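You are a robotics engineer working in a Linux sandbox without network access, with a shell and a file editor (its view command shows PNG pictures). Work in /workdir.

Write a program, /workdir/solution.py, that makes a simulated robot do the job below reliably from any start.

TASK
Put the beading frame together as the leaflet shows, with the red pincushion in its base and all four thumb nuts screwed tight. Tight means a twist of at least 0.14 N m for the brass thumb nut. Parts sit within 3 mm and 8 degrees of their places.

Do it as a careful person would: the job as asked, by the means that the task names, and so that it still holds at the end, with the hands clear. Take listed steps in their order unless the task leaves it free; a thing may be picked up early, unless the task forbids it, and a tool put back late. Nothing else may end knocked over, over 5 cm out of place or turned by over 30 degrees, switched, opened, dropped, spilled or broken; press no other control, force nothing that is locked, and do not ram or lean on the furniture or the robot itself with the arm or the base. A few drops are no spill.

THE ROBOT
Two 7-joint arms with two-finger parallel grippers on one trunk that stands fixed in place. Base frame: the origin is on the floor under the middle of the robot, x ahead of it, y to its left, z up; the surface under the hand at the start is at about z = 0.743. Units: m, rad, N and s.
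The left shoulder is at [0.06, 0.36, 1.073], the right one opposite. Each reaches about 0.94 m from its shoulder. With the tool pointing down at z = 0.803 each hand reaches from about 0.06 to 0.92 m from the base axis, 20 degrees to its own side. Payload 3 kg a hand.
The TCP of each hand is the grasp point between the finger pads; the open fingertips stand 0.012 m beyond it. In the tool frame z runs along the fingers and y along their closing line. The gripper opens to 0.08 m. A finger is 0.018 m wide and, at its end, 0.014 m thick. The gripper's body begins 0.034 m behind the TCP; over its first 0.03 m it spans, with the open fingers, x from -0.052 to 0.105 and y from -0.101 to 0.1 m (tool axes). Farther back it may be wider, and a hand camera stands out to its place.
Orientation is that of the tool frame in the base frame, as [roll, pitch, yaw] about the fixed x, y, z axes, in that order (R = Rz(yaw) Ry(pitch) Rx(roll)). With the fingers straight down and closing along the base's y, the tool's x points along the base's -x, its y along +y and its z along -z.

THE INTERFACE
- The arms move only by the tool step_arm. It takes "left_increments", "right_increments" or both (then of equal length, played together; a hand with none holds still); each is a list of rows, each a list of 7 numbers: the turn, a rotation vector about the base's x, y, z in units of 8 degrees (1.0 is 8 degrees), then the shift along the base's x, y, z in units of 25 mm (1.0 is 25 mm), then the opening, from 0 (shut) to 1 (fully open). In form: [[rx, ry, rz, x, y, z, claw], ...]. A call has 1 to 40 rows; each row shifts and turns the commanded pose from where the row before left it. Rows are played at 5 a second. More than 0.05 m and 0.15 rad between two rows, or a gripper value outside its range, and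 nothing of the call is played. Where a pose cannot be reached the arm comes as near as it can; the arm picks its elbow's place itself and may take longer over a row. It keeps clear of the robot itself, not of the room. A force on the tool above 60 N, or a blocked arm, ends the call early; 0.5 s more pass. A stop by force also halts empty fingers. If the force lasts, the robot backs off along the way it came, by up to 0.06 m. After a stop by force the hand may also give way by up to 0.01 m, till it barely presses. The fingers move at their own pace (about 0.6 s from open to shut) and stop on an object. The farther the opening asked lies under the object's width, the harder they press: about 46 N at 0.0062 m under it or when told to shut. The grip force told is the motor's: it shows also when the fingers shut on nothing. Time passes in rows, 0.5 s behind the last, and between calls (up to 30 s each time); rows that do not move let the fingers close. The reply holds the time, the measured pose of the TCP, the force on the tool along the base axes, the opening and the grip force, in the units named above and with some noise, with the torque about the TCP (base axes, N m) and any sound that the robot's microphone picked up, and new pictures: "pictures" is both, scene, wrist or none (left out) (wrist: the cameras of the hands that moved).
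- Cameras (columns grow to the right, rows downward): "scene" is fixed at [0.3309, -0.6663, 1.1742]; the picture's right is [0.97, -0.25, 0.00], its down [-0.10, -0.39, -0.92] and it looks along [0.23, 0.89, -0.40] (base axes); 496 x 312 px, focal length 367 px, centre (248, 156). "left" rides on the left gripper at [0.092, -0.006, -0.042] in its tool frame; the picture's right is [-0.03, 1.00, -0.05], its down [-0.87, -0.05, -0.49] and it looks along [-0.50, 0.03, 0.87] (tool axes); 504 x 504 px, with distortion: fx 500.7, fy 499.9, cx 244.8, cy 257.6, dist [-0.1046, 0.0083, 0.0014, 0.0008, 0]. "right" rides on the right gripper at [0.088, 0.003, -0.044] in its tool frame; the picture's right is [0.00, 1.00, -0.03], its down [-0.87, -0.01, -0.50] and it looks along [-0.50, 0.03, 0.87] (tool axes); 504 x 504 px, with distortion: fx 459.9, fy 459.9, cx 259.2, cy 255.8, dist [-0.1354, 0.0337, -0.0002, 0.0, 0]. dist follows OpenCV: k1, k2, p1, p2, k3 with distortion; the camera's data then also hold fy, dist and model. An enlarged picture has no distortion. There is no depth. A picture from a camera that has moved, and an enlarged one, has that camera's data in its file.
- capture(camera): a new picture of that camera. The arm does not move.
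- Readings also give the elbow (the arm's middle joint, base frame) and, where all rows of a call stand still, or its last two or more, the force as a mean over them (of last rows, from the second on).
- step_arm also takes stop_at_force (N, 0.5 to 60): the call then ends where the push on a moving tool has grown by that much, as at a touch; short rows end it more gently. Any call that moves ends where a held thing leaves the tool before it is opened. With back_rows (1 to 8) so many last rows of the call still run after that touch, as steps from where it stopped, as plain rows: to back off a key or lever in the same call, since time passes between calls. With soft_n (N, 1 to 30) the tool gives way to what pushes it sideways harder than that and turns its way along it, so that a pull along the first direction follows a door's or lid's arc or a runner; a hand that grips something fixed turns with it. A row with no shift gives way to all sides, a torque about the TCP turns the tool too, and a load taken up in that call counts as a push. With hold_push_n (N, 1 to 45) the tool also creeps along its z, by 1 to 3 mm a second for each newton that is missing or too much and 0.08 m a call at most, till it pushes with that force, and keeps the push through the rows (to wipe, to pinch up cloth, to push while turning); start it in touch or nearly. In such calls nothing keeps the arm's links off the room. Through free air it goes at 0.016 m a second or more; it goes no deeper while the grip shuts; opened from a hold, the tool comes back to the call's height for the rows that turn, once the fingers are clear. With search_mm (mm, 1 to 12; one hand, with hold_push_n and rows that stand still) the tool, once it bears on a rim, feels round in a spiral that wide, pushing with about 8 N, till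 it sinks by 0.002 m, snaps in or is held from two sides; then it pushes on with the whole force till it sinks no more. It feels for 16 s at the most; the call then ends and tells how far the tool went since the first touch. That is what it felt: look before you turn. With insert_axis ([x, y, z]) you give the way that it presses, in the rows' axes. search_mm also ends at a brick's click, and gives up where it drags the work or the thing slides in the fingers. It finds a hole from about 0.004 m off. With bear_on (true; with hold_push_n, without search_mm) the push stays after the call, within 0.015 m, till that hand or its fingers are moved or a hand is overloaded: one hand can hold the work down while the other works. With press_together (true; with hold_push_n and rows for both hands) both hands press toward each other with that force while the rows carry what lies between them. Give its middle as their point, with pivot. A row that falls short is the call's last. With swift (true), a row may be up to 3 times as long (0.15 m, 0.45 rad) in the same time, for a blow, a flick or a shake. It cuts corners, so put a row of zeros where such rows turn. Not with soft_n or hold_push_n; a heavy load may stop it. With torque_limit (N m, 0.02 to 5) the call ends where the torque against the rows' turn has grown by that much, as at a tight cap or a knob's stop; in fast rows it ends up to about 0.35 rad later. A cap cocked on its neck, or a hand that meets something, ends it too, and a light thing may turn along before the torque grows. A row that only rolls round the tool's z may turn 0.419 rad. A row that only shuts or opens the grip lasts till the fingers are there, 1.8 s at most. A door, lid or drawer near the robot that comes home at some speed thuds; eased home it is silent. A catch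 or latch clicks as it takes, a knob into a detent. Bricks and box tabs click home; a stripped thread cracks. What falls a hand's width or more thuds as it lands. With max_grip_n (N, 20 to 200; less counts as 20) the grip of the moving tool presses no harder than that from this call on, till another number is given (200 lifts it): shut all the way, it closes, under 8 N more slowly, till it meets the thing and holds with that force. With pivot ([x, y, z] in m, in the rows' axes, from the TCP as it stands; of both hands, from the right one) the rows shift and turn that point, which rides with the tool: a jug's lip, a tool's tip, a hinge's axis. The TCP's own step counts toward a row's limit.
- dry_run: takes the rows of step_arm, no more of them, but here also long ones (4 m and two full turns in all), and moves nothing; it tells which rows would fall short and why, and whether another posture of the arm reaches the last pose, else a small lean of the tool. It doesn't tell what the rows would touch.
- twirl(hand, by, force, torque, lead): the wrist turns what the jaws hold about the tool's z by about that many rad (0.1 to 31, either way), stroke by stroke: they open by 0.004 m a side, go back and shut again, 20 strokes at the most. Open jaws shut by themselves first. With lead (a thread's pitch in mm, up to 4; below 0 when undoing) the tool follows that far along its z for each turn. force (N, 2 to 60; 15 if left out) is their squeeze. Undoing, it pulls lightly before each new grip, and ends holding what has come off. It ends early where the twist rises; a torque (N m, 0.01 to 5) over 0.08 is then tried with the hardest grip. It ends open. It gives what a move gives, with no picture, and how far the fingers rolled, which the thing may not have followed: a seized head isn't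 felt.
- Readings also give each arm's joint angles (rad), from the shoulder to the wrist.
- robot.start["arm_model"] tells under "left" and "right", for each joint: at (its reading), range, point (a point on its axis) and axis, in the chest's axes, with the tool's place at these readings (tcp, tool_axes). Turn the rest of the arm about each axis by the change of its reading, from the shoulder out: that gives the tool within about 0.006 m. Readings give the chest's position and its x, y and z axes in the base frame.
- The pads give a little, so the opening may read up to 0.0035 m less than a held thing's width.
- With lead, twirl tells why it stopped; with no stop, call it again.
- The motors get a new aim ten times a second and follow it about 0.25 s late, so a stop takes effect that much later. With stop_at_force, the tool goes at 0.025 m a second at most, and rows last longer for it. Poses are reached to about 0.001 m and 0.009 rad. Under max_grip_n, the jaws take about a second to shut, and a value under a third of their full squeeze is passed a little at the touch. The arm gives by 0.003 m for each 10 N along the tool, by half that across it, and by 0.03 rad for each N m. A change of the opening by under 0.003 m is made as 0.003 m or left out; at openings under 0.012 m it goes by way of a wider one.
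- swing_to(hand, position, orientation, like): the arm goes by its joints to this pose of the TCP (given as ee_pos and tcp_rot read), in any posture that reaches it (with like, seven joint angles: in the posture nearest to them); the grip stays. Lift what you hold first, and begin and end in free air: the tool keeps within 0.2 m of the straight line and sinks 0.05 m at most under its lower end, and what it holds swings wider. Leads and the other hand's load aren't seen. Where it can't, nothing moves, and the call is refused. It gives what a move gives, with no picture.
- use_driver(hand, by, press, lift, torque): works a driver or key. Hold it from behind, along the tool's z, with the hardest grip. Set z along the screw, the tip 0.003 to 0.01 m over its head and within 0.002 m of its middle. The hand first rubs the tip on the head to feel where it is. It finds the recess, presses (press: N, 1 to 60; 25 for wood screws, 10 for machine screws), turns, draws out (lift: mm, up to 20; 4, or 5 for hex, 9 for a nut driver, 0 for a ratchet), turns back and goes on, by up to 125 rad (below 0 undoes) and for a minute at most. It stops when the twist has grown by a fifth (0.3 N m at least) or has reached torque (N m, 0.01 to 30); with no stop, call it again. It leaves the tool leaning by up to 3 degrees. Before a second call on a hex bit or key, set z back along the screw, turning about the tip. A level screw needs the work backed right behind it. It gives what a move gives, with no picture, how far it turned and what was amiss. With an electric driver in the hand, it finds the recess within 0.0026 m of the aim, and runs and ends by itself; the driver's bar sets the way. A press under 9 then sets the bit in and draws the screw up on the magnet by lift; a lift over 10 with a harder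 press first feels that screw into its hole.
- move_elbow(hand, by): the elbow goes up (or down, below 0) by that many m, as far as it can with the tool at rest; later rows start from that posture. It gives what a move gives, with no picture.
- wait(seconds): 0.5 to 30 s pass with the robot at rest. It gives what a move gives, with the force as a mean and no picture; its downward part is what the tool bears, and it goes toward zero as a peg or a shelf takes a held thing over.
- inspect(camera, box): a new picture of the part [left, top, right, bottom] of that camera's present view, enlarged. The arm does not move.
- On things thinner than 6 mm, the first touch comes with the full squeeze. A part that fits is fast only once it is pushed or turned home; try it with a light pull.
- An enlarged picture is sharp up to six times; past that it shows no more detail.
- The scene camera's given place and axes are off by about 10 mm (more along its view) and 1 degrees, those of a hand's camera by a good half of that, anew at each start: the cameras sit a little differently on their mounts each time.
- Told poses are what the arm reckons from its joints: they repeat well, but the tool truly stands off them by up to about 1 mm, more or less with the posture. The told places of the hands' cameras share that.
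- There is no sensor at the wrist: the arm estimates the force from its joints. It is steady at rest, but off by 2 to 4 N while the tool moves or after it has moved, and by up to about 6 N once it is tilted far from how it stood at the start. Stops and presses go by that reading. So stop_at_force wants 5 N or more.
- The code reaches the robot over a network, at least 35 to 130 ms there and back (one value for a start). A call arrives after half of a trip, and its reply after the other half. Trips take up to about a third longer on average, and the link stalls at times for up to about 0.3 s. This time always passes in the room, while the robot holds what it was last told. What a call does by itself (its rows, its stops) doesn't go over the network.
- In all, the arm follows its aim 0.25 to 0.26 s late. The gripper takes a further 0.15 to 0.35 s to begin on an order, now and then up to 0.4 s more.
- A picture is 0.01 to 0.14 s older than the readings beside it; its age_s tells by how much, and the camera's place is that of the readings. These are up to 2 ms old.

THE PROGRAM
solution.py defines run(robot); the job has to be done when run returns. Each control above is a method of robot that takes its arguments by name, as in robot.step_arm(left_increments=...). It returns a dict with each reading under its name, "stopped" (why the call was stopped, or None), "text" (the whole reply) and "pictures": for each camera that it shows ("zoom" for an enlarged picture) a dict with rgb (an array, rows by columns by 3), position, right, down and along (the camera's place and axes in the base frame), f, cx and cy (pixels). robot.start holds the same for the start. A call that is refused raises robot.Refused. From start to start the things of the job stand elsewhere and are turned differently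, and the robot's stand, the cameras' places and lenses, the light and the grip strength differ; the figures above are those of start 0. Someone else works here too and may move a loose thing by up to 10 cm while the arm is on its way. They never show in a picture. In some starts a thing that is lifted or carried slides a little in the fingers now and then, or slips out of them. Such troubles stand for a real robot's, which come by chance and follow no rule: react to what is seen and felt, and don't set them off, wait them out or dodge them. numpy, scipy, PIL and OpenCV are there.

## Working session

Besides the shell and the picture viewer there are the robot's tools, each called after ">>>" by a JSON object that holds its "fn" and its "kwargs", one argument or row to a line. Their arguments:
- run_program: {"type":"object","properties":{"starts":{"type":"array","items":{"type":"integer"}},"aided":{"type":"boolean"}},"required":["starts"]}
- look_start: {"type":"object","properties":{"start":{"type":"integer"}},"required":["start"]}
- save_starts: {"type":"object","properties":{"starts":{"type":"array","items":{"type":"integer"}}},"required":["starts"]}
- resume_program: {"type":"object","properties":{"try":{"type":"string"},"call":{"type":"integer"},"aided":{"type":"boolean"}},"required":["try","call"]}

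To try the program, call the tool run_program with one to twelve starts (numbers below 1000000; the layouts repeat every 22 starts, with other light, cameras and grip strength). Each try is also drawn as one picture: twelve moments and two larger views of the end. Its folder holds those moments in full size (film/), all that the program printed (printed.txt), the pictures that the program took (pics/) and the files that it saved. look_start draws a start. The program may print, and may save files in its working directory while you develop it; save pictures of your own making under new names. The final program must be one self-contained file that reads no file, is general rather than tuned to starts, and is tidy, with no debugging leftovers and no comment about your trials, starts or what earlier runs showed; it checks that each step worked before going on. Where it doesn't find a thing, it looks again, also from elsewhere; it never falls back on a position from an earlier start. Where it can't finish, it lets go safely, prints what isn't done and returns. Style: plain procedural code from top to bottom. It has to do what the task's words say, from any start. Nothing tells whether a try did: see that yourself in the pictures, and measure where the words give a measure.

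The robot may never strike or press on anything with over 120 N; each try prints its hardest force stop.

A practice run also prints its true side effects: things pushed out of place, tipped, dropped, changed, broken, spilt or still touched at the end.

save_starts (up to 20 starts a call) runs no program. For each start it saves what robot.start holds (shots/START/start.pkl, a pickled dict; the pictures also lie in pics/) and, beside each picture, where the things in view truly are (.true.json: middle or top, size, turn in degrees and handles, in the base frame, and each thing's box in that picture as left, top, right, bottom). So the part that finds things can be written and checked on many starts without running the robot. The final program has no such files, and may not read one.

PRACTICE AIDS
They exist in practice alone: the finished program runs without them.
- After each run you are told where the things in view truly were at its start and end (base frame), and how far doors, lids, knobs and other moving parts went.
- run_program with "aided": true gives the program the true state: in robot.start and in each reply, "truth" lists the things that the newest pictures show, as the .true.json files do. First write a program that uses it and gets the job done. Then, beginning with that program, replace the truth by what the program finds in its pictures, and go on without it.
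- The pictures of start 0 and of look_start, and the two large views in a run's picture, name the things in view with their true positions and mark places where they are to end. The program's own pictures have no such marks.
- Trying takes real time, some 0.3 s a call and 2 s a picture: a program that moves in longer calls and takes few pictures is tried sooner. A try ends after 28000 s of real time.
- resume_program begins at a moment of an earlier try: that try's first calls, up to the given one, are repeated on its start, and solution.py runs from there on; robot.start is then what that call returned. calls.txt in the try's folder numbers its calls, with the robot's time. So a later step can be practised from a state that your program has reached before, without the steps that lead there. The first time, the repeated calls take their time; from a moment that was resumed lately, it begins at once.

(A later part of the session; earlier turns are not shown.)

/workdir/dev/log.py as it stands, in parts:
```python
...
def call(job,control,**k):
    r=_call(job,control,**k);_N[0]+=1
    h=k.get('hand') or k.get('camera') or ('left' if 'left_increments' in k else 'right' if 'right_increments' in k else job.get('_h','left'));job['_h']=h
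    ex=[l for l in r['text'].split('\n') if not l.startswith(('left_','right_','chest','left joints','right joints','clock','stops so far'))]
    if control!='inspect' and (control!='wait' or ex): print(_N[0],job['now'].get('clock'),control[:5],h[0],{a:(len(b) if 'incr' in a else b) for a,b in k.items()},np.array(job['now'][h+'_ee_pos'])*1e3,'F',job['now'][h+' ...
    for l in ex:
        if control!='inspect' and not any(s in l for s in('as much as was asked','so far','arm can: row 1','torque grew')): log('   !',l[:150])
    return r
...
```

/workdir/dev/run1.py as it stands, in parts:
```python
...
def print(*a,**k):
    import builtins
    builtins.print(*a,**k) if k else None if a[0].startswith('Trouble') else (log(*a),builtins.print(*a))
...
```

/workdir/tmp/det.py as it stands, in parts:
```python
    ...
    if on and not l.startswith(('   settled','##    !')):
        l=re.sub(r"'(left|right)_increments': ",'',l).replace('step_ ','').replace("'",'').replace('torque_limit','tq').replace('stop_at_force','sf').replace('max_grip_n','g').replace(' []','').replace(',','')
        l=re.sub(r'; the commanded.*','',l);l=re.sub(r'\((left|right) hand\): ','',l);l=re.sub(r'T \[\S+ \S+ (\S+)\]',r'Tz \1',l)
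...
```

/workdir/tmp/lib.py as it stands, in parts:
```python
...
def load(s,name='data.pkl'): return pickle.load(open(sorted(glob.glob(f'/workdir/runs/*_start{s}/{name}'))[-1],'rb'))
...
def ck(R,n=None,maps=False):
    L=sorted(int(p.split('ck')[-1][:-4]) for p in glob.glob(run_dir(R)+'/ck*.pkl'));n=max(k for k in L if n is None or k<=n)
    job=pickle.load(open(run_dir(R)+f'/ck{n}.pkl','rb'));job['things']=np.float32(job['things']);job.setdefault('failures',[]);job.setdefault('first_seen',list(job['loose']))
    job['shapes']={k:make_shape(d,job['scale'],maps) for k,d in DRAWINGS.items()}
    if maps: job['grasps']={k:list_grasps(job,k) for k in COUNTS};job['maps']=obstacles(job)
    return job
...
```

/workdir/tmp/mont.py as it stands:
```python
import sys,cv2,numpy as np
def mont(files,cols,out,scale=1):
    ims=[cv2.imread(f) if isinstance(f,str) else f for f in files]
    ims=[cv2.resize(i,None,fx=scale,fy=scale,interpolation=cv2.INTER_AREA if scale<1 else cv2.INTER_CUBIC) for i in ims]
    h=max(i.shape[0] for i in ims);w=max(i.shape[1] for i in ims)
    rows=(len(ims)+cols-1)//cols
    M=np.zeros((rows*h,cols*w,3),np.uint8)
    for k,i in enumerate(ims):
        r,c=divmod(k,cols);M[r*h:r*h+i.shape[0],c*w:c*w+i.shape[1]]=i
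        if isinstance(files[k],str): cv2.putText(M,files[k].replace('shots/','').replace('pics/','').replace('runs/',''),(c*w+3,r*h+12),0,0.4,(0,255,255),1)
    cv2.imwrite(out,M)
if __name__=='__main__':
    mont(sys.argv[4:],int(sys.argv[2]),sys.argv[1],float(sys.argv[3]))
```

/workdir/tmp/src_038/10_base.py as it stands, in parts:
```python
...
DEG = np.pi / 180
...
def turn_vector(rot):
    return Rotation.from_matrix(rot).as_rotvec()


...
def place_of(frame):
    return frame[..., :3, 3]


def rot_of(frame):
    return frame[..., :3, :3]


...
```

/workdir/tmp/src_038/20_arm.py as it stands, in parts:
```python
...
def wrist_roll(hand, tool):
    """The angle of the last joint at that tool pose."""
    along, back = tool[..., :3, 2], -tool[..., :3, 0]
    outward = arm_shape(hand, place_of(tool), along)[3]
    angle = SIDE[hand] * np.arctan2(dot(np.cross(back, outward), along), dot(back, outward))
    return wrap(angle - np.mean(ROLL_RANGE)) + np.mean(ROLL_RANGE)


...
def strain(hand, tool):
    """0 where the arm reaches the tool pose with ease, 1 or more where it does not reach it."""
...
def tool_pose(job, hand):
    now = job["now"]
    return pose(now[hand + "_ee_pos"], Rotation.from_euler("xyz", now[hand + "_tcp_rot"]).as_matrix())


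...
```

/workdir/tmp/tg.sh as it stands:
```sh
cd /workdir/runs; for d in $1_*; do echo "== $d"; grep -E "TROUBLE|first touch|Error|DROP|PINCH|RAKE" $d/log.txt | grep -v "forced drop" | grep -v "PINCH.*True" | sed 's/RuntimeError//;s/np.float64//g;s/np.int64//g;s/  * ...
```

>>> {"fn": "run_program", "kwargs": {
  "starts": [264,266,269,274,275,277,282,285],
  "aided": true
}}

```text
start 264: the program ran to its end; ended at 2100 s after 1299 calls; force stops 0; side effects: none; picture: runs/038_start264/film.png
truly, at the start (base frame, m): red pincushion middle [0.76, -0.07, 0.766], turned 88.0 degrees; frame leg middle [0.702, -0.054, 0.796], turned 71.0 degrees; frame leg middle [0.685, -0.103, 0.796], turned 157.0 degrees; frame leg middle [0.652, -0.037, 0.796], turned 174.0 degrees; frame leg middle [0.635, -0.086, 0.796], turned 71.0 degrees; side slat middle [0.535, 0.36, 0.767], turned 92.0 degrees; taped roller middle [0.552, 0.452, 0.772], turned -174.0 degrees; side slat middle [0.551, 0.411, 0.767], turned 95.0 degrees; taped roller middle [0.544, 0.505, 0.772], turned 4.0 degrees; brass thumb nut middle [0.48, 0.132, 0.75], turned -179.0 degrees; brass thumb nut middle [0.535, -0.239, 0.75], turned 47.0 degrees; brass thumb nut middle [0.478, -0.137, 0.75], turned -8.0 degrees; brass thumb nut middle [0.706, -0.192, 0.759], turned 176.0 degrees; leg block middle [0.636, -0.059, 0.753], turned -109.0 degrees; bar board middle [0.549, 0.433, 0.753], turned -86.0 degrees; nut board middle [0.655, -0.215, 0.748], turned -93.0 degrees
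truly, at the end (base frame, m): red pincushion middle [0.624, 0.154, 0.776], turned 24.0 degrees; frame leg middle [0.541, 0.087, 0.802], turned 70.0 degrees; frame leg middle [0.657, 0.053, 0.802], turned 160.0 degrees; side slat middle [0.6, 0.07, 0.828], turned 73.0 degrees; taped roller middle [0.566, 0.173, 0.838], turned -106.0 degrees; side slat middle [0.649, 0.24, 0.828], turned 73.0 degrees; taped roller middle [0.682, 0.138, 0.838], turned 74.0 degrees; brass thumb nut middle [0.657, 0.053, 0.851], turned -54.0 degrees; brass thumb nut middle [0.591, 0.257, 0.851], turned -77.0 degrees; brass thumb nut middle [0.708, 0.222, 0.851], turned -147.0 degrees; brass thumb nut middle [0.541, 0.087, 0.851], turned -139.0 degrees
A nut is down and has stood 0.28 N m or more three times.
A nut is down and has stood 0.22 N m or more three times.
A nut is down and has stood 0.22 N m or more three times.
A nut is down and has stood 0.23 N m or more three times.
The frame is together and its four nuts are tight.

start 266: the program ran to its end; ended at 2138 s after 1284 calls; force stops 0; side effects: none; picture: runs/038_start266/film.png
truly, at the start (base frame, m): red pincushion middle [0.514, -0.284, 0.757], turned 91.0 degrees; frame leg middle [0.697, -0.159, 0.79], turned 87.0 degrees; frame leg middle [0.695, -0.215, 0.79], turned -107.0 degrees; frame leg middle [0.642, -0.157, 0.79], turned -93.0 degrees; frame leg middle [0.639, -0.213, 0.79], turned -97.0 degrees; side slat middle [0.568, 0.21, 0.757], turned 111.0 degrees; taped roller middle [0.56, 0.315, 0.763], turned -163.0 degrees; side slat middle [0.555, 0.266, 0.757], turned 113.0 degrees; taped roller middle [0.546, 0.362, 0.763], turned 17.0 degrees; brass thumb nut middle [0.492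, -0.082, 0.74], turned 163.0 degrees; brass thumb nut middle [0.671, -0.418, 0.74], turned 166.0 degrees; brass thumb nut middle [0.626, -0.354, 0.75], turned 2.0 degrees; brass thumb nut middle [0.758, -0.231, 0.74], turned 142.0 degrees; bar board middle [0.568, 0.29, 0.743], turned -73.0 degrees; nut board middle [0.623, -0.312, 0.738], turned -101.0 degrees; pink flower trim middle [0.591, -0.513, 0.752], turned -20.0 degrees
truly, at the end (base frame, m): red pincushion middle [0.683, 0.012, 0.768], turned 51.0 degrees; frame leg middle [0.746, -0.083, 0.796], turned 87.0 degrees; frame leg middle [0.619, 0.107, 0.796], turned -94.0 degrees; frame leg middle [0.748, 0.106, 0.796], turned -93.0 degrees; frame leg middle [0.617, -0.082, 0.796], turned -93.0 degrees; side slat middle [0.684, 0.106, 0.823], turned 89.0 degrees; taped roller middle [0.618, 0.013, 0.834], turned 89.0 degrees; side slat middle [0.682, -0.082, 0.823], turned -91.0 degrees; taped roller middle [0.748, 0.011, 0.834], turned 89.0 degrees; brass thumb nut middle [0.748, 0.106, 0.848], turned -22.0 degrees; brass thumb nut middle [0.617, -0.082, 0.848], turned 170.0 degrees; brass thumb nut middle [0.619, 0.107, 0.848], turned -160.0 degrees; brass thumb nut middle [0.746, -0.083, 0.848], turned -115.0 degrees
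A nut is down and has stood 0.22 N m or more three times.
A nut is down and has stood 0.26 N m or more three times.
A nut is down and has stood 0.23 N m or more three times.
A nut is down and has stood 0.22 N m or more three times.
The frame is together and its four nuts are tight.

start 269: the program ran to its end; ended at 1441 s after 967 calls; force stops 0; side effects: frame rack is still touched; frame nut is still touched; picture: runs/038_start269/film.png
truly, at the start (base frame, m): red pincushion middle [0.347, -0.283, 0.771], turned -64.0 degrees; frame leg middle [0.712, -0.149, 0.803], turned 153.0 degrees; frame leg middle [0.696, -0.202, 0.803], turned -20.0 degrees; frame leg middle [0.66, -0.133, 0.803], turned 73.0 degrees; frame leg middle [0.644, -0.186, 0.803], turned 156.0 degrees; side slat middle [0.68, 0.292, 0.773], turned 59.0 degrees; taped roller middle [0.728, 0.386, 0.779], turned 154.0 degrees; side slat middle [0.72, 0.337, 0.773], turned 55.0 degrees; taped roller middle [0.75, 0.43, 0.779], turned -26.0 degrees; brass thumb nut middle [0.502, -0.073, 0.754], turned 72.0 degrees; brass thumb nut middle [0.673, -0.302, 0.754], turned -100.0 degrees; brass thumb nut middle [0.526, -0.304, 0.764], turned 172.0 degrees; brass thumb nut middle [0.478, -0.213, 0.754], turned -108.0 degrees; nut board middle [0.568, -0.309, 0.752], turned -100.0 degrees; leg block middle [0.643, -0.157, 0.757], turned -107.0 degrees; pink flower trim middle [0.599, -0.437, 0.767], turned -21.0 degrees
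truly, at the end (base frame, m): red pincushion middle [0.629, 0.088, 0.782], turned -88.0 degrees; frame leg middle [0.674, 0.192, 0.809], turned 32.0 degrees; side slat middle [0.708, 0.138, 0.836], turned 32.0 degrees; taped roller middle [0.663, 0.034, 0.847], turned -148.0 degrees; side slat middle [0.551, 0.04, 0.836], turned 32.0 degrees; taped roller middle [0.595, 0.142, 0.847], turned 32.0 degrees; brass thumb nut middle [0.741, 0.084, 0.86], turned 115.0 degrees; brass thumb nut middle [0.516, 0.093, 0.86], turned -57.0 degrees; brass thumb nut middle [0.526, -0.304, 0.764], turned 172.0 degrees; brass thumb nut middle [0.566, -0.086, 0.773], turned -46.0 degrees; leg block middle [0.645, -0.159, 0.757], turned -107.0 degrees; beading frame base middle [0.629, 0.088, 0.76], turned -148.0 degrees; nut board middle [0.568, -0.309, 0.752], turned -100.0 degrees; purple flower trim middle [0.527, -0.431, 0.767], turned -58.0 degrees; pink flower trim middle [0.599, -0.437, 0.767], turned -21.0 degrees; leaflet middle [0.921, -0.017, 0.885], turned -97.0 degrees
A nut is down and has stood 0.23 N m or more three times.
A nut is down and has stood 0.22 N m or more three times.

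start 274: the program ran to its end; ended at 2242 s after 1395 calls; force stops 0; side effects: none; picture: runs/038_start274/film.png
truly, at the start (base frame, m): red pincushion middle [0.51, 0.117, 0.759], turned -63.0 degrees; frame leg middle [0.796, -0.039, 0.792], turned -72.0 degrees; frame leg middle [0.803, -0.093, 0.792], turned -163.0 degrees; frame leg middle [0.742, -0.046, 0.792], turned -166.0 degrees; frame leg middle [0.749, -0.1, 0.792], turned 97.0 degrees; side slat middle [0.502, 0.318, 0.76], turned 78.0 degrees; taped roller middle [0.521, 0.427, 0.768], turned -173.0 degrees; side slat middle [0.527, 0.373, 0.762], turned -89.0 degrees; taped roller middle [0.502, 0.467, 0.768], turned 8.0 degrees; brass thumb nut middle [0.826, 0.099, 0.743], turned -176.0 degrees; brass thumb nut middle [0.643, -0.329, 0.743], turned 108.0 degrees; brass thumb nut middle [0.587, -0.191, 0.743], turned -44.0 degrees; brass thumb nut middle [0.71, -0.202, 0.748], turned 151.0 degrees; bar board middle [0.512, 0.395, 0.747], turned -82.0 degrees; leg block middle [0.736, -0.074, 0.746], turned -83.0 degrees; nut board middle [0.788, -0.224, 0.741], turned 118.0 degrees
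truly, at the end (base frame, m): red pincushion middle [0.673, 0.131, 0.77], turned -60.0 degrees; frame leg middle [0.587, 0.204, 0.797], turned -168.0 degrees; frame leg middle [0.758, 0.058, 0.797], turned -168.0 degrees; frame leg middle [0.71, 0.237, 0.797], turned -168.0 degrees; frame leg middle [0.635, 0.025, 0.797], turned 102.0 degrees; side slat middle [0.649, 0.221, 0.825], turned 105.0 degrees; taped roller middle [0.734, 0.148, 0.836], turned 105.0 degrees; side slat middle [0.696, 0.042, 0.825], turned -75.0 degrees; taped roller middle [0.611, 0.115, 0.836], turned -75.0 degrees; brass thumb nut middle [0.71, 0.237, 0.848], turned 62.0 degrees; brass thumb nut middle [0.587, 0.204, 0.848], turned 179.0 degrees; brass thumb nut middle [0.758, 0.058, 0.848], turned 7.0 degrees; brass thumb nut middle [0.635, 0.025, 0.848], turned -56.0 degrees
A nut is down and has stood 0.30 N m or more three times.
A nut is down and has stood 0.22 N m or more three times.
A nut is down and has stood 0.25 N m or more three times.
A nut is down and has stood 0.23 N m or more three times.
The frame is together and its four nuts are tight.

start 275: the program ran to its end; ended at 1784 s after 1159 calls; force stops 0; side effects: none; picture: runs/038_start275/film.png
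truly, at the start (base frame, m): red pincushion middle [0.477, 0.146, 0.767], turned 154.0 degrees; frame leg middle [0.735, 0.077, 0.799], turned 84.0 degrees; frame leg middle [0.736, 0.024, 0.799], turned 89.0 degrees; frame leg middle [0.682, 0.076, 0.799], turned 91.0 degrees; frame leg middle [0.683, 0.023, 0.799], turned -92.0 degrees; side slat middle [0.539, 0.484, 0.769], turned 95.0 degrees; taped roller middle [0.549, 0.585, 0.775], turned 2.0 degrees; side slat middle [0.564, 0.541, 0.769], turned 93.0 degrees; taped roller middle [0.559, 0.634, 0.775], turned 179.0 degrees; brass thumb nut middle [0.526, -0.092, 0.751], turned -180.0 degrees; brass thumb nut middle [0.747, -0.071, 0.751], turned 81.0 degrees; brass thumb nut middle [0.84, -0.103, 0.751], turned 21.0 degrees; brass thumb nut middle [0.476, 0.048, 0.751], turned 78.0 degrees; nut board middle [0.636, -0.096, 0.75], turned -72.0 degrees; purple flower trim middle [0.601, -0.241, 0.766], turned -36.0 degrees; leg block middle [0.674, 0.049, 0.754], turned -89.0 degrees
truly, at the end (base frame, m): red pincushion middle [0.586, 0.258, 0.778], turned 154.0 degrees; frame leg middle [0.505, 0.331, 0.804], turned 13.0 degrees; frame leg middle [0.625, 0.36, 0.804], turned 102.0 degrees; frame leg middle [0.666, 0.185, 0.804], turned 102.0 degrees; frame leg middle [0.546, 0.157, 0.804], turned -79.0 degrees; side slat middle [0.566, 0.346, 0.831], turned 104.0 degrees; taped roller middle [0.645, 0.272, 0.841], turned -77.0 degrees; side slat middle [0.606, 0.171, 0.831], turned 103.0 degrees; taped roller middle [0.526, 0.244, 0.841], turned 103.0 degrees; brass thumb nut middle [0.546, 0.157, 0.854], turned 86.0 degrees; brass thumb nut middle [0.666, 0.185, 0.854], turned 32.0 degrees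; brass thumb nut middle [0.505, 0.331, 0.854], turned 170.0 degrees
A nut is down and has stood 0.22 N m or more three times.
A nut is down and has stood 0.28 N m or more three times.
A nut is down and has stood 0.23 N m or more three times.
A nut is down and has stood 0.23 N m or more three times.
The frame is together and its four nuts are tight.

start 277: the program ran to its end; ended at 2060 s after 1284 calls; force stops 0; side effects: none; picture: runs/038_start277/film.png
truly, at the start (base frame, m): red pincushion middle [0.459, -0.022, 0.755], turned 97.0 degrees; frame leg middle [0.655, -0.22, 0.786], turned 2.0 degrees; frame leg middle [0.66, -0.272, 0.786], turned -98.0 degrees; frame leg middle [0.603, -0.225, 0.786], turned 95.0 degrees; frame leg middle [0.608, -0.277, 0.786], turned 95.0 degrees; side slat middle [0.712, 0.183, 0.759], turned 109.0 degrees; taped roller middle [0.65, 0.269, 0.764], turned -160.0 degrees; side slat middle [0.692, 0.227, 0.759], turned 101.0 degrees; taped roller middle [0.642, 0.305, 0.764], turned -160.0 degrees; brass thumb nut middle [0.518, -0.357, 0.739], turned 98.0 degrees; brass thumb nut middle [0.757, -0.272, 0.739], turned -108.0 degrees; brass thumb nut middle [0.848, -0.287, 0.739], turned -138.0 degrees; brass thumb nut middle [0.662, -0.358, 0.75], turned -142.0 degrees; bar board middle [0.673, 0.251, 0.743], turned -72.0 degrees; nut board middle [0.649, -0.392, 0.738], turned -117.0 degrees; beading frame base middle [0.643, -0.028, 0.745], turned -62.0 degrees
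truly, at the end (base frame, m): red pincushion middle [0.643, -0.028, 0.765], turned 95.0 degrees; frame leg middle [0.549, 0.023, 0.791], turned 25.0 degrees; frame leg middle [0.656, 0.078, 0.791], turned -65.0 degrees; frame leg middle [0.63, -0.134, 0.791], turned 114.0 degrees; side slat middle [0.602, 0.052, 0.818], turned 117.0 degrees; taped roller middle [0.59, -0.055, 0.828], turned 118.0 degrees; side slat middle [0.684, -0.105, 0.818], turned -63.0 degrees; taped roller middle [0.697, 0.001, 0.828], turned 117.0 degrees; brass thumb nut middle [0.738, -0.078, 0.84], turned 127.0 degrees; brass thumb nut middle [0.63, -0.134, 0.84], turned -169.0 degrees; brass thumb nut middle [0.656, 0.078, 0.84], turned 150.0 degrees; brass thumb nut middle [0.549, 0.023, 0.84], turned 26.0 degrees
A nut is down and has stood 0.23 N m or more three times.
A nut is down and has stood 0.22 N m or more three times.
A nut is down and has stood 0.23 N m or more three times.
A nut is down and has stood 0.25 N m or more three times.
The frame is together and its four nuts are tight.

start 282: the program ran to its end; ended at 2220 s after 1316 calls; force stops 0; side effects: none; picture: runs/038_start282/film.png
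truly, at the start (base frame, m): red pincushion middle [0.517, 0.063, 0.761], turned 173.0 degrees; frame leg middle [0.784, -0.081, 0.793], turned 104.0 degrees; frame leg middle [0.79, -0.134, 0.793], turned 179.0 degrees; frame leg middle [0.731, -0.087, 0.793], turned 96.0 degrees; frame leg middle [0.737, -0.14, 0.793], turned 96.0 degrees; side slat middle [0.769, 0.265, 0.764], turned -71.0 degrees; taped roller middle [0.739, 0.35, 0.77], turned -154.0 degrees; side slat middle [0.734, 0.307, 0.764], turned 118.0 degrees; taped roller middle [0.719, 0.408, 0.77], turned 19.0 degrees; brass thumb nut middle [0.676, -0.258, 0.745], turned -81.0 degrees; brass thumb nut middle [0.712, -0.207, 0.754], turned 88.0 degrees; brass thumb nut middle [0.582, -0.262, 0.745], turned 150.0 degrees; brass thumb nut middle [0.584, -0.12, 0.745], turned 159.0 degrees; beading frame base middle [0.7, 0.071, 0.75], turned -85.0 degrees; bar board middle [0.745, 0.335, 0.748], turned -71.0 degrees; leg block middle [0.725, -0.114, 0.747], turned -84.0 degrees
truly, at the end (base frame, m): red pincushion middle [0.701, 0.071, 0.772], turned 178.0 degrees; frame leg middle [0.769, -0.015, 0.798], turned 92.0 degrees; frame leg middle [0.644, -0.024, 0.798], turned -180.0 degrees; frame leg middle [0.756, 0.167, 0.798], turned 90.0 degrees; side slat middle [0.694, 0.163, 0.825], turned -86.0 degrees; taped roller middle [0.638, 0.068, 0.836], turned 94.0 degrees; side slat middle [0.707, -0.019, 0.825], turned 94.0 degrees; taped roller middle [0.763, 0.076, 0.836], turned -86.0 degrees; brass thumb nut middle [0.644, -0.024, 0.849], turned -136.0 degrees; brass thumb nut middle [0.769, -0.015, 0.849], turned -163.0 degrees; brass thumb nut middle [0.756, 0.167, 0.849], turned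 60.0 degrees
A nut is down and has stood 0.25 N m or more three times.
A nut is down and has stood 0.24 N m or more three times.
A nut is down and has stood 0.22 N m or more three times.
A nut is down and has stood 0.26 N m or more three times.
The frame is together and its four nuts are tight.

start 285: the program ran to its end; ended at 2149 s after 1336 calls; force stops 0; side effects: none; picture: runs/038_start285/film.png
truly, at the start (base frame, m): red pincushion middle [0.531, -0.137, 0.762], turned 78.0 degrees; frame leg middle [0.749, -0.1, 0.794], turned 88.0 degrees; frame leg middle [0.747, -0.154, 0.794], turned -14.0 degrees; frame leg middle [0.695, -0.099, 0.794], turned 83.0 degrees; frame leg middle [0.694, -0.153, 0.794], turned 88.0 degrees; side slat middle [0.725, 0.334, 0.764], turned 110.0 degrees; taped roller middle [0.688, 0.431, 0.77], turned -163.0 degrees; side slat middle [0.718, 0.389, 0.764], turned 111.0 degrees; taped roller middle [0.662, 0.466, 0.77], turned -159.0 degrees; brass thumb nut middle [0.713, -0.323, 0.746], turned -170.0 degrees; brass thumb nut middle [0.64, -0.191, 0.746], turned 108.0 degrees; brass thumb nut middle [0.534, -0.009, 0.746], turned -167.0 degrees; brass thumb nut middle [0.525, -0.063, 0.746], turned 1.0 degrees; nut board middle [0.601, -0.276, 0.744], turned -108.0 degrees; leg block middle [0.686, -0.125, 0.749], turned -92.0 degrees; pink flower trim middle [0.623, -0.402, 0.76], turned -25.0 degrees
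truly, at the end (base frame, m): red pincushion middle [0.663, 0.129, 0.773], turned 77.0 degrees; frame leg middle [0.554, 0.112, 0.8], turned 41.0 degrees; frame leg middle [0.64, 0.021, 0.8], turned -50.0 degrees; frame leg middle [0.773, 0.147, 0.8], turned 42.0 degrees; frame leg middle [0.686, 0.238, 0.8], turned -50.0 degrees; side slat middle [0.73, 0.193, 0.827], turned 43.0 degrees; taped roller middle [0.621, 0.175, 0.837], turned -136.0 degrees; side slat middle [0.598, 0.067, 0.827], turned 43.0 degrees; taped roller middle [0.707, 0.085, 0.837], turned -137.0 degrees; brass thumb nut middle [0.554, 0.112, 0.85], turned -91.0 degrees; brass thumb nut middle [0.773, 0.147, 0.85], turned -75.0 degrees; brass thumb nut middle [0.64, 0.021, 0.85], turned 112.0 degrees; brass thumb nut middle [0.686, 0.238, 0.85], turned 56.0 degrees
A nut is down and has stood 0.22 N m or more three times.
A nut is down and has stood 0.31 N m or more three times.
A nut is down and has stood 0.22 N m or more three times.
A nut is down and has stood 0.25 N m or more three times.
The frame is together and its four nuts are tight.
```

```bash
bash /workdir/tmp/tg.sh 038
```

```text
== 038_start264
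307 TROUBLE ('the leg left the fingers')
823 TROUBLE ('the nut left the fingers')
981 DROP [553.7 326.8 751.8]
1025 RAKE left [553.6 326.7 749.9] [-52.2 -14. ] cost 4.2 tilt 12 axis [-0. 0. 1.]
1046 RAKED [-49. -0.8 1. ]
== 038_start266
903 DROP [559.9 162.4 759.7]
956 RAKE right [564.5 162. 741.5] [-18. -31.2] cost 4.4 tilt 24 axis [-0. 0. 1.]
979 RAKED [-18.6 -30. -0.7]
== 038_start269
964 DROP [563.6 -84.1 756.2]
967 TROUBLE ('the left hand did not get there: out of reach')
967 TROUBLE ValueError('matmul: Input operand 0 does not have enough dimensions (has 0, gufunc core 
967 TROUBLE ValueError('matmul: Input operand 0 does not have enough dimensions (has 0, gufunc core 
967 TROUBLE ValueError('matmul: Input operand 0 does not have enough dimensions (has 0, gufunc core 
967 TROUBLE ValueError('matmul: Input operand 0 does not have enough dimensions (has 0, gufunc core 
967 TROUBLE ValueError('matmul: Input operand 0 does not have enough dimensions (has 0, gufunc core 
967 TROUBLE ValueError('matmul: Input operand 0 does not have enough dimensions (has 0, gufunc core 
967 TROUBLE ValueError('matmul: Input operand 0 does not have enough dimensions (has 0, gufunc core 
967 TROUBLE ValueError('matmul: Input operand 0 does not have enough dimensions (has 0, gufunc core 
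967 TROUBLE ValueError('matmul: Input operand 0 does not have enough dimensions (has 0, gufunc core 
967 TROUBLE ValueError('matmul: Input operand 0 does not have enough dimensions (has 0, gufunc core 
967 TROUBLE ValueError('matmul: Input operand 0 does not have enough dimensions (has 0, gufunc core 
967 TROUBLE ValueError('matmul: Input operand 0 does not have enough dimensions (has 0, gufunc core 
967 TROUBLE ValueError('matmul: Input operand 0 does not have enough dimensions (has 0, gufunc core 
967 TROUBLE ValueError('matmul: Input operand 0 does not have enough dimensions (has 0, gufunc core 
967 TROUBLE ValueError('matmul: Input operand 0 does not have enough dimensions (has 0, gufunc core 
967 TROUBLE ValueError('matmul: Input operand 0 does not have enough dimensions (has 0, gufunc core 
967 TROUBLE ValueError('matmul: Input operand 0 does not have enough dimensions (has 0, gufunc core 
 if _TR['bad']>=18: raise KeyError('too many')
KeyError: 'too many'
== 038_start274
943 TROUBLE ('the nut has moved')
968 DROP [577.3 250.6 792.6]
1028 RAKE left [577.2 251.8 743.9] [18. 31.2] cost 6.3 tilt 36 axis [0. 0. 1.]
1057 RAKED [14.6 23.8 0.4]
== 038_start275
829 DROP [547.4 400.7 771.2]
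880 RAKE left [547.4 400.9 751.9] [0. 36.] cost 3.2 tilt 24 axis [0. -0. 1.]
901 RAKED [0.6 34.6 0.5]
== 038_start277
893 DROP [516.6 57.6 789.3]
963 RAKE right [515.3 57.4 740.3] [-34.8 9.3] cost 3.8 tilt 36 axis [0. 0. 1.]
987 RAKED [-34. 8.5 0.9]
== 038_start282
919 DROP [594. -83.2 746.1]
960 TROUBLE ('the right hand did not get there: out of reach')
974 RAKE left [594. -83.1 746.4] [18. -31.2] cost 3.8 tilt 0 axis [-0. 0. 1.]
1002 RAKED [16.8 -29.7 -1.2]
== 038_start285
903 TROUBLE ('the nut lies otherwise than it seemed')
929 DROP [494.9 117.6 795.7]
974 RAKE right [495.6 117.9 747.2] [-25.5 -25.5] cost 3.7 tilt 36 axis [0. 0. 1.]
996 RAKED [-25. -25.6 0.5]
1171 TROUBLE ('the nut is not where it was seen')
```

```bash
cd /workdir/runs; for x in "038_start269 967" "038_start282 960" "037_start251 815" "036_start229 1195"; do set -- $x; echo "== $x"; awk -v n=$2 '$1>=n-2 && $1<=n' $1/detail.txt | grep -v "^##" | sed "s/'left_increments'/L/;s/'right_increments'/R/;s/'stop_at_force'/sf/;s/  */ /g;s/ T \[[^]]*\] w [0-9.]*//" | cut -c1-260; done; cd ../tmp; python - <<'EOF'
from lib import *
for d in sorted(glob.glob('/workdir/runs/03[4678]_*')):
    L=sorted(int(p.split('ck')[-1][:-4]) for p in glob.glob(d+'/ck*.pkl'));A=[]
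    for n in L:
        b=pickle.load(open(f'{d}/ck{n}.pkl','rb'))['base'];a=round(np.arctan2(b[1,0],b[0,0])/DEG)
        if not A or abs(A[-1][1]-a)>1: A.append((n,a))
    if len(A)>1: print(d[14:],A)
EOF
```

```text
== 038_start269 967
965 1436.5 step_ l {L: 1} [ 478.2 -211.6 842.5] F [1.1, -0.8, -0.9] []
966 1439.3 step_ l {L: 11} [564.7 -84.1 842.6] F [-0.8, -0.9, -0.3] []
967 1440.5 step_ l {L: 3} [565.9 -86. 778.3] F [-8.0, 7.5, 29.7] []
== 038_start282 960
960 1535.4 step_ r {R: 2} [613. -73.2 890.4] F [-0.9, -1.9, -0.3] []
== 037_start251 815
813 1378.9 step_ l {L: 2} [633.3 148.7 906.6] F [0.4, 0.9, -1.4] []
814 1385.9 step_ l {L: 32} [578.8 119.9 906.2] F [0.2, -0.9, -1.4] []
815 1386.8 step_ l {L: 1} [578.8 120.2 875. ] F [0.4, 0.8, 0.6] []
== 036_start229 1195
1193 1827.4 step_ r {R: 4} [ 449.9 -359. 1199.6] F [0.3, 0.7, 0.2] []
1194 1830.8 step_ r {R: 10} [ 310. -379.2 1499.5] F [0.1, -0.4, -0.5] []
1195 1832.1 step_ l {L: 3} [ 401.8 385.6 1503.3] F [-0.4, 0.9, -1.2] []
034_start142 [(123, -75), (763, -85), (838, -74), (970, -91), (1130, -98), (1280, -111)]
034_start147 [(130, -73), (648, -136)]
036_start221 [(127, -79), (1233, -82)]
```

```bash
cd /workdir/tmp; python - <<'EOF'
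from lib import *
for R,n in (('038_start282',960),('037_start251',815),('036_start229',1195)):
    j=ck(R,n);h,t=j['failures'][-1];a=tool_pose(j,h)
    print(R,h,place_of(t),place_of(a),turn_vector(rot_of(a)@rot_of(t).T),j['now'][h+'_joint angles'],strain(h,t),wrist_roll(h,t))
print(j['now']['arm_model']['left']['range'])
EOF
awk '$1>=954 && $1<=960' ../runs/038_start282/detail.txt | cut -c1-100;awk '$1>=1194 && $1<=1197' ../runs/036_start229/detail.txt | cut -c1-100
```

```text
038_start282 right [ 0.57  -0.037  0.982] [ 0.613 -0.073  0.89 ] [ 0.001 -0.006 -2.805] [0.483, 0.452, -0.005, 1.937, -0.005, 0.754, -2.997] 0.0 0.5643635086046237
037_start251 left [0.573 0.118 0.873] [0.579 0.12  0.875] [-0.002  0.005 -0.004] [0.525, 0.361, -0.093, 2.138, 0.059, 0.651, 0.387] 0.0 0.44050664714465637
036_start229 left [0.705 0.174 0.85 ] [0.402 0.386 1.503] [ 0.003 -0.003  1.797] [-0.154, -0.209, 0.058, 1.077, 0.012, 2.276, -0.089] 0.0 -1.5159965616974518
[[-2.86234, 2.86234], [-1.72788, 1.72788], [-2.86234, 2.86234], [0.10472, 3.03687], [-2.86234, 2.86234], [-0.57596, 3.12414], [-3.64774, 2.07694]]
955 1524.5 step_ r {'right_increments': 2} [596.5 -76.4 891.1] F [-0.2, -1.2, 0.4] T [-0.02, -0.08, 
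956 1531.6 step_ r {'right_increments': 32} [613.  -73.3 890.7] F [0.2, -0.4, 1.4] T [-0.13, 0.04, -
957 1532.7 step_ r {'right_increments': 2} [613.  -74.5 830.2] F [-0.5, -1.6, 0.6] T [0.11, -0.21, 0
960 1535.4 step_ r {'right_increments': 2} [613.  -73.2 890.4] F [-0.9, -1.9, -0.3] T [0.19, -0.05, 
1194 1830.8 step_ r {'right_increments': 10} [ 310.  -379.2 1499.5] F [0.1, -0.4, -0.5] T [0.12, 0.1
1195 1832.1 step_ l {'left_increments': 3} [ 401.8  385.6 1503.3] F [-0.4, 0.9, -1.2] T [-0.04, 0.02
1196 1847.4 step_ l {'left_increments': 28} [654.  128.8 851.1] F [-0.6, 1.6, 0.1] T [-0.2, 0.02, -0
```

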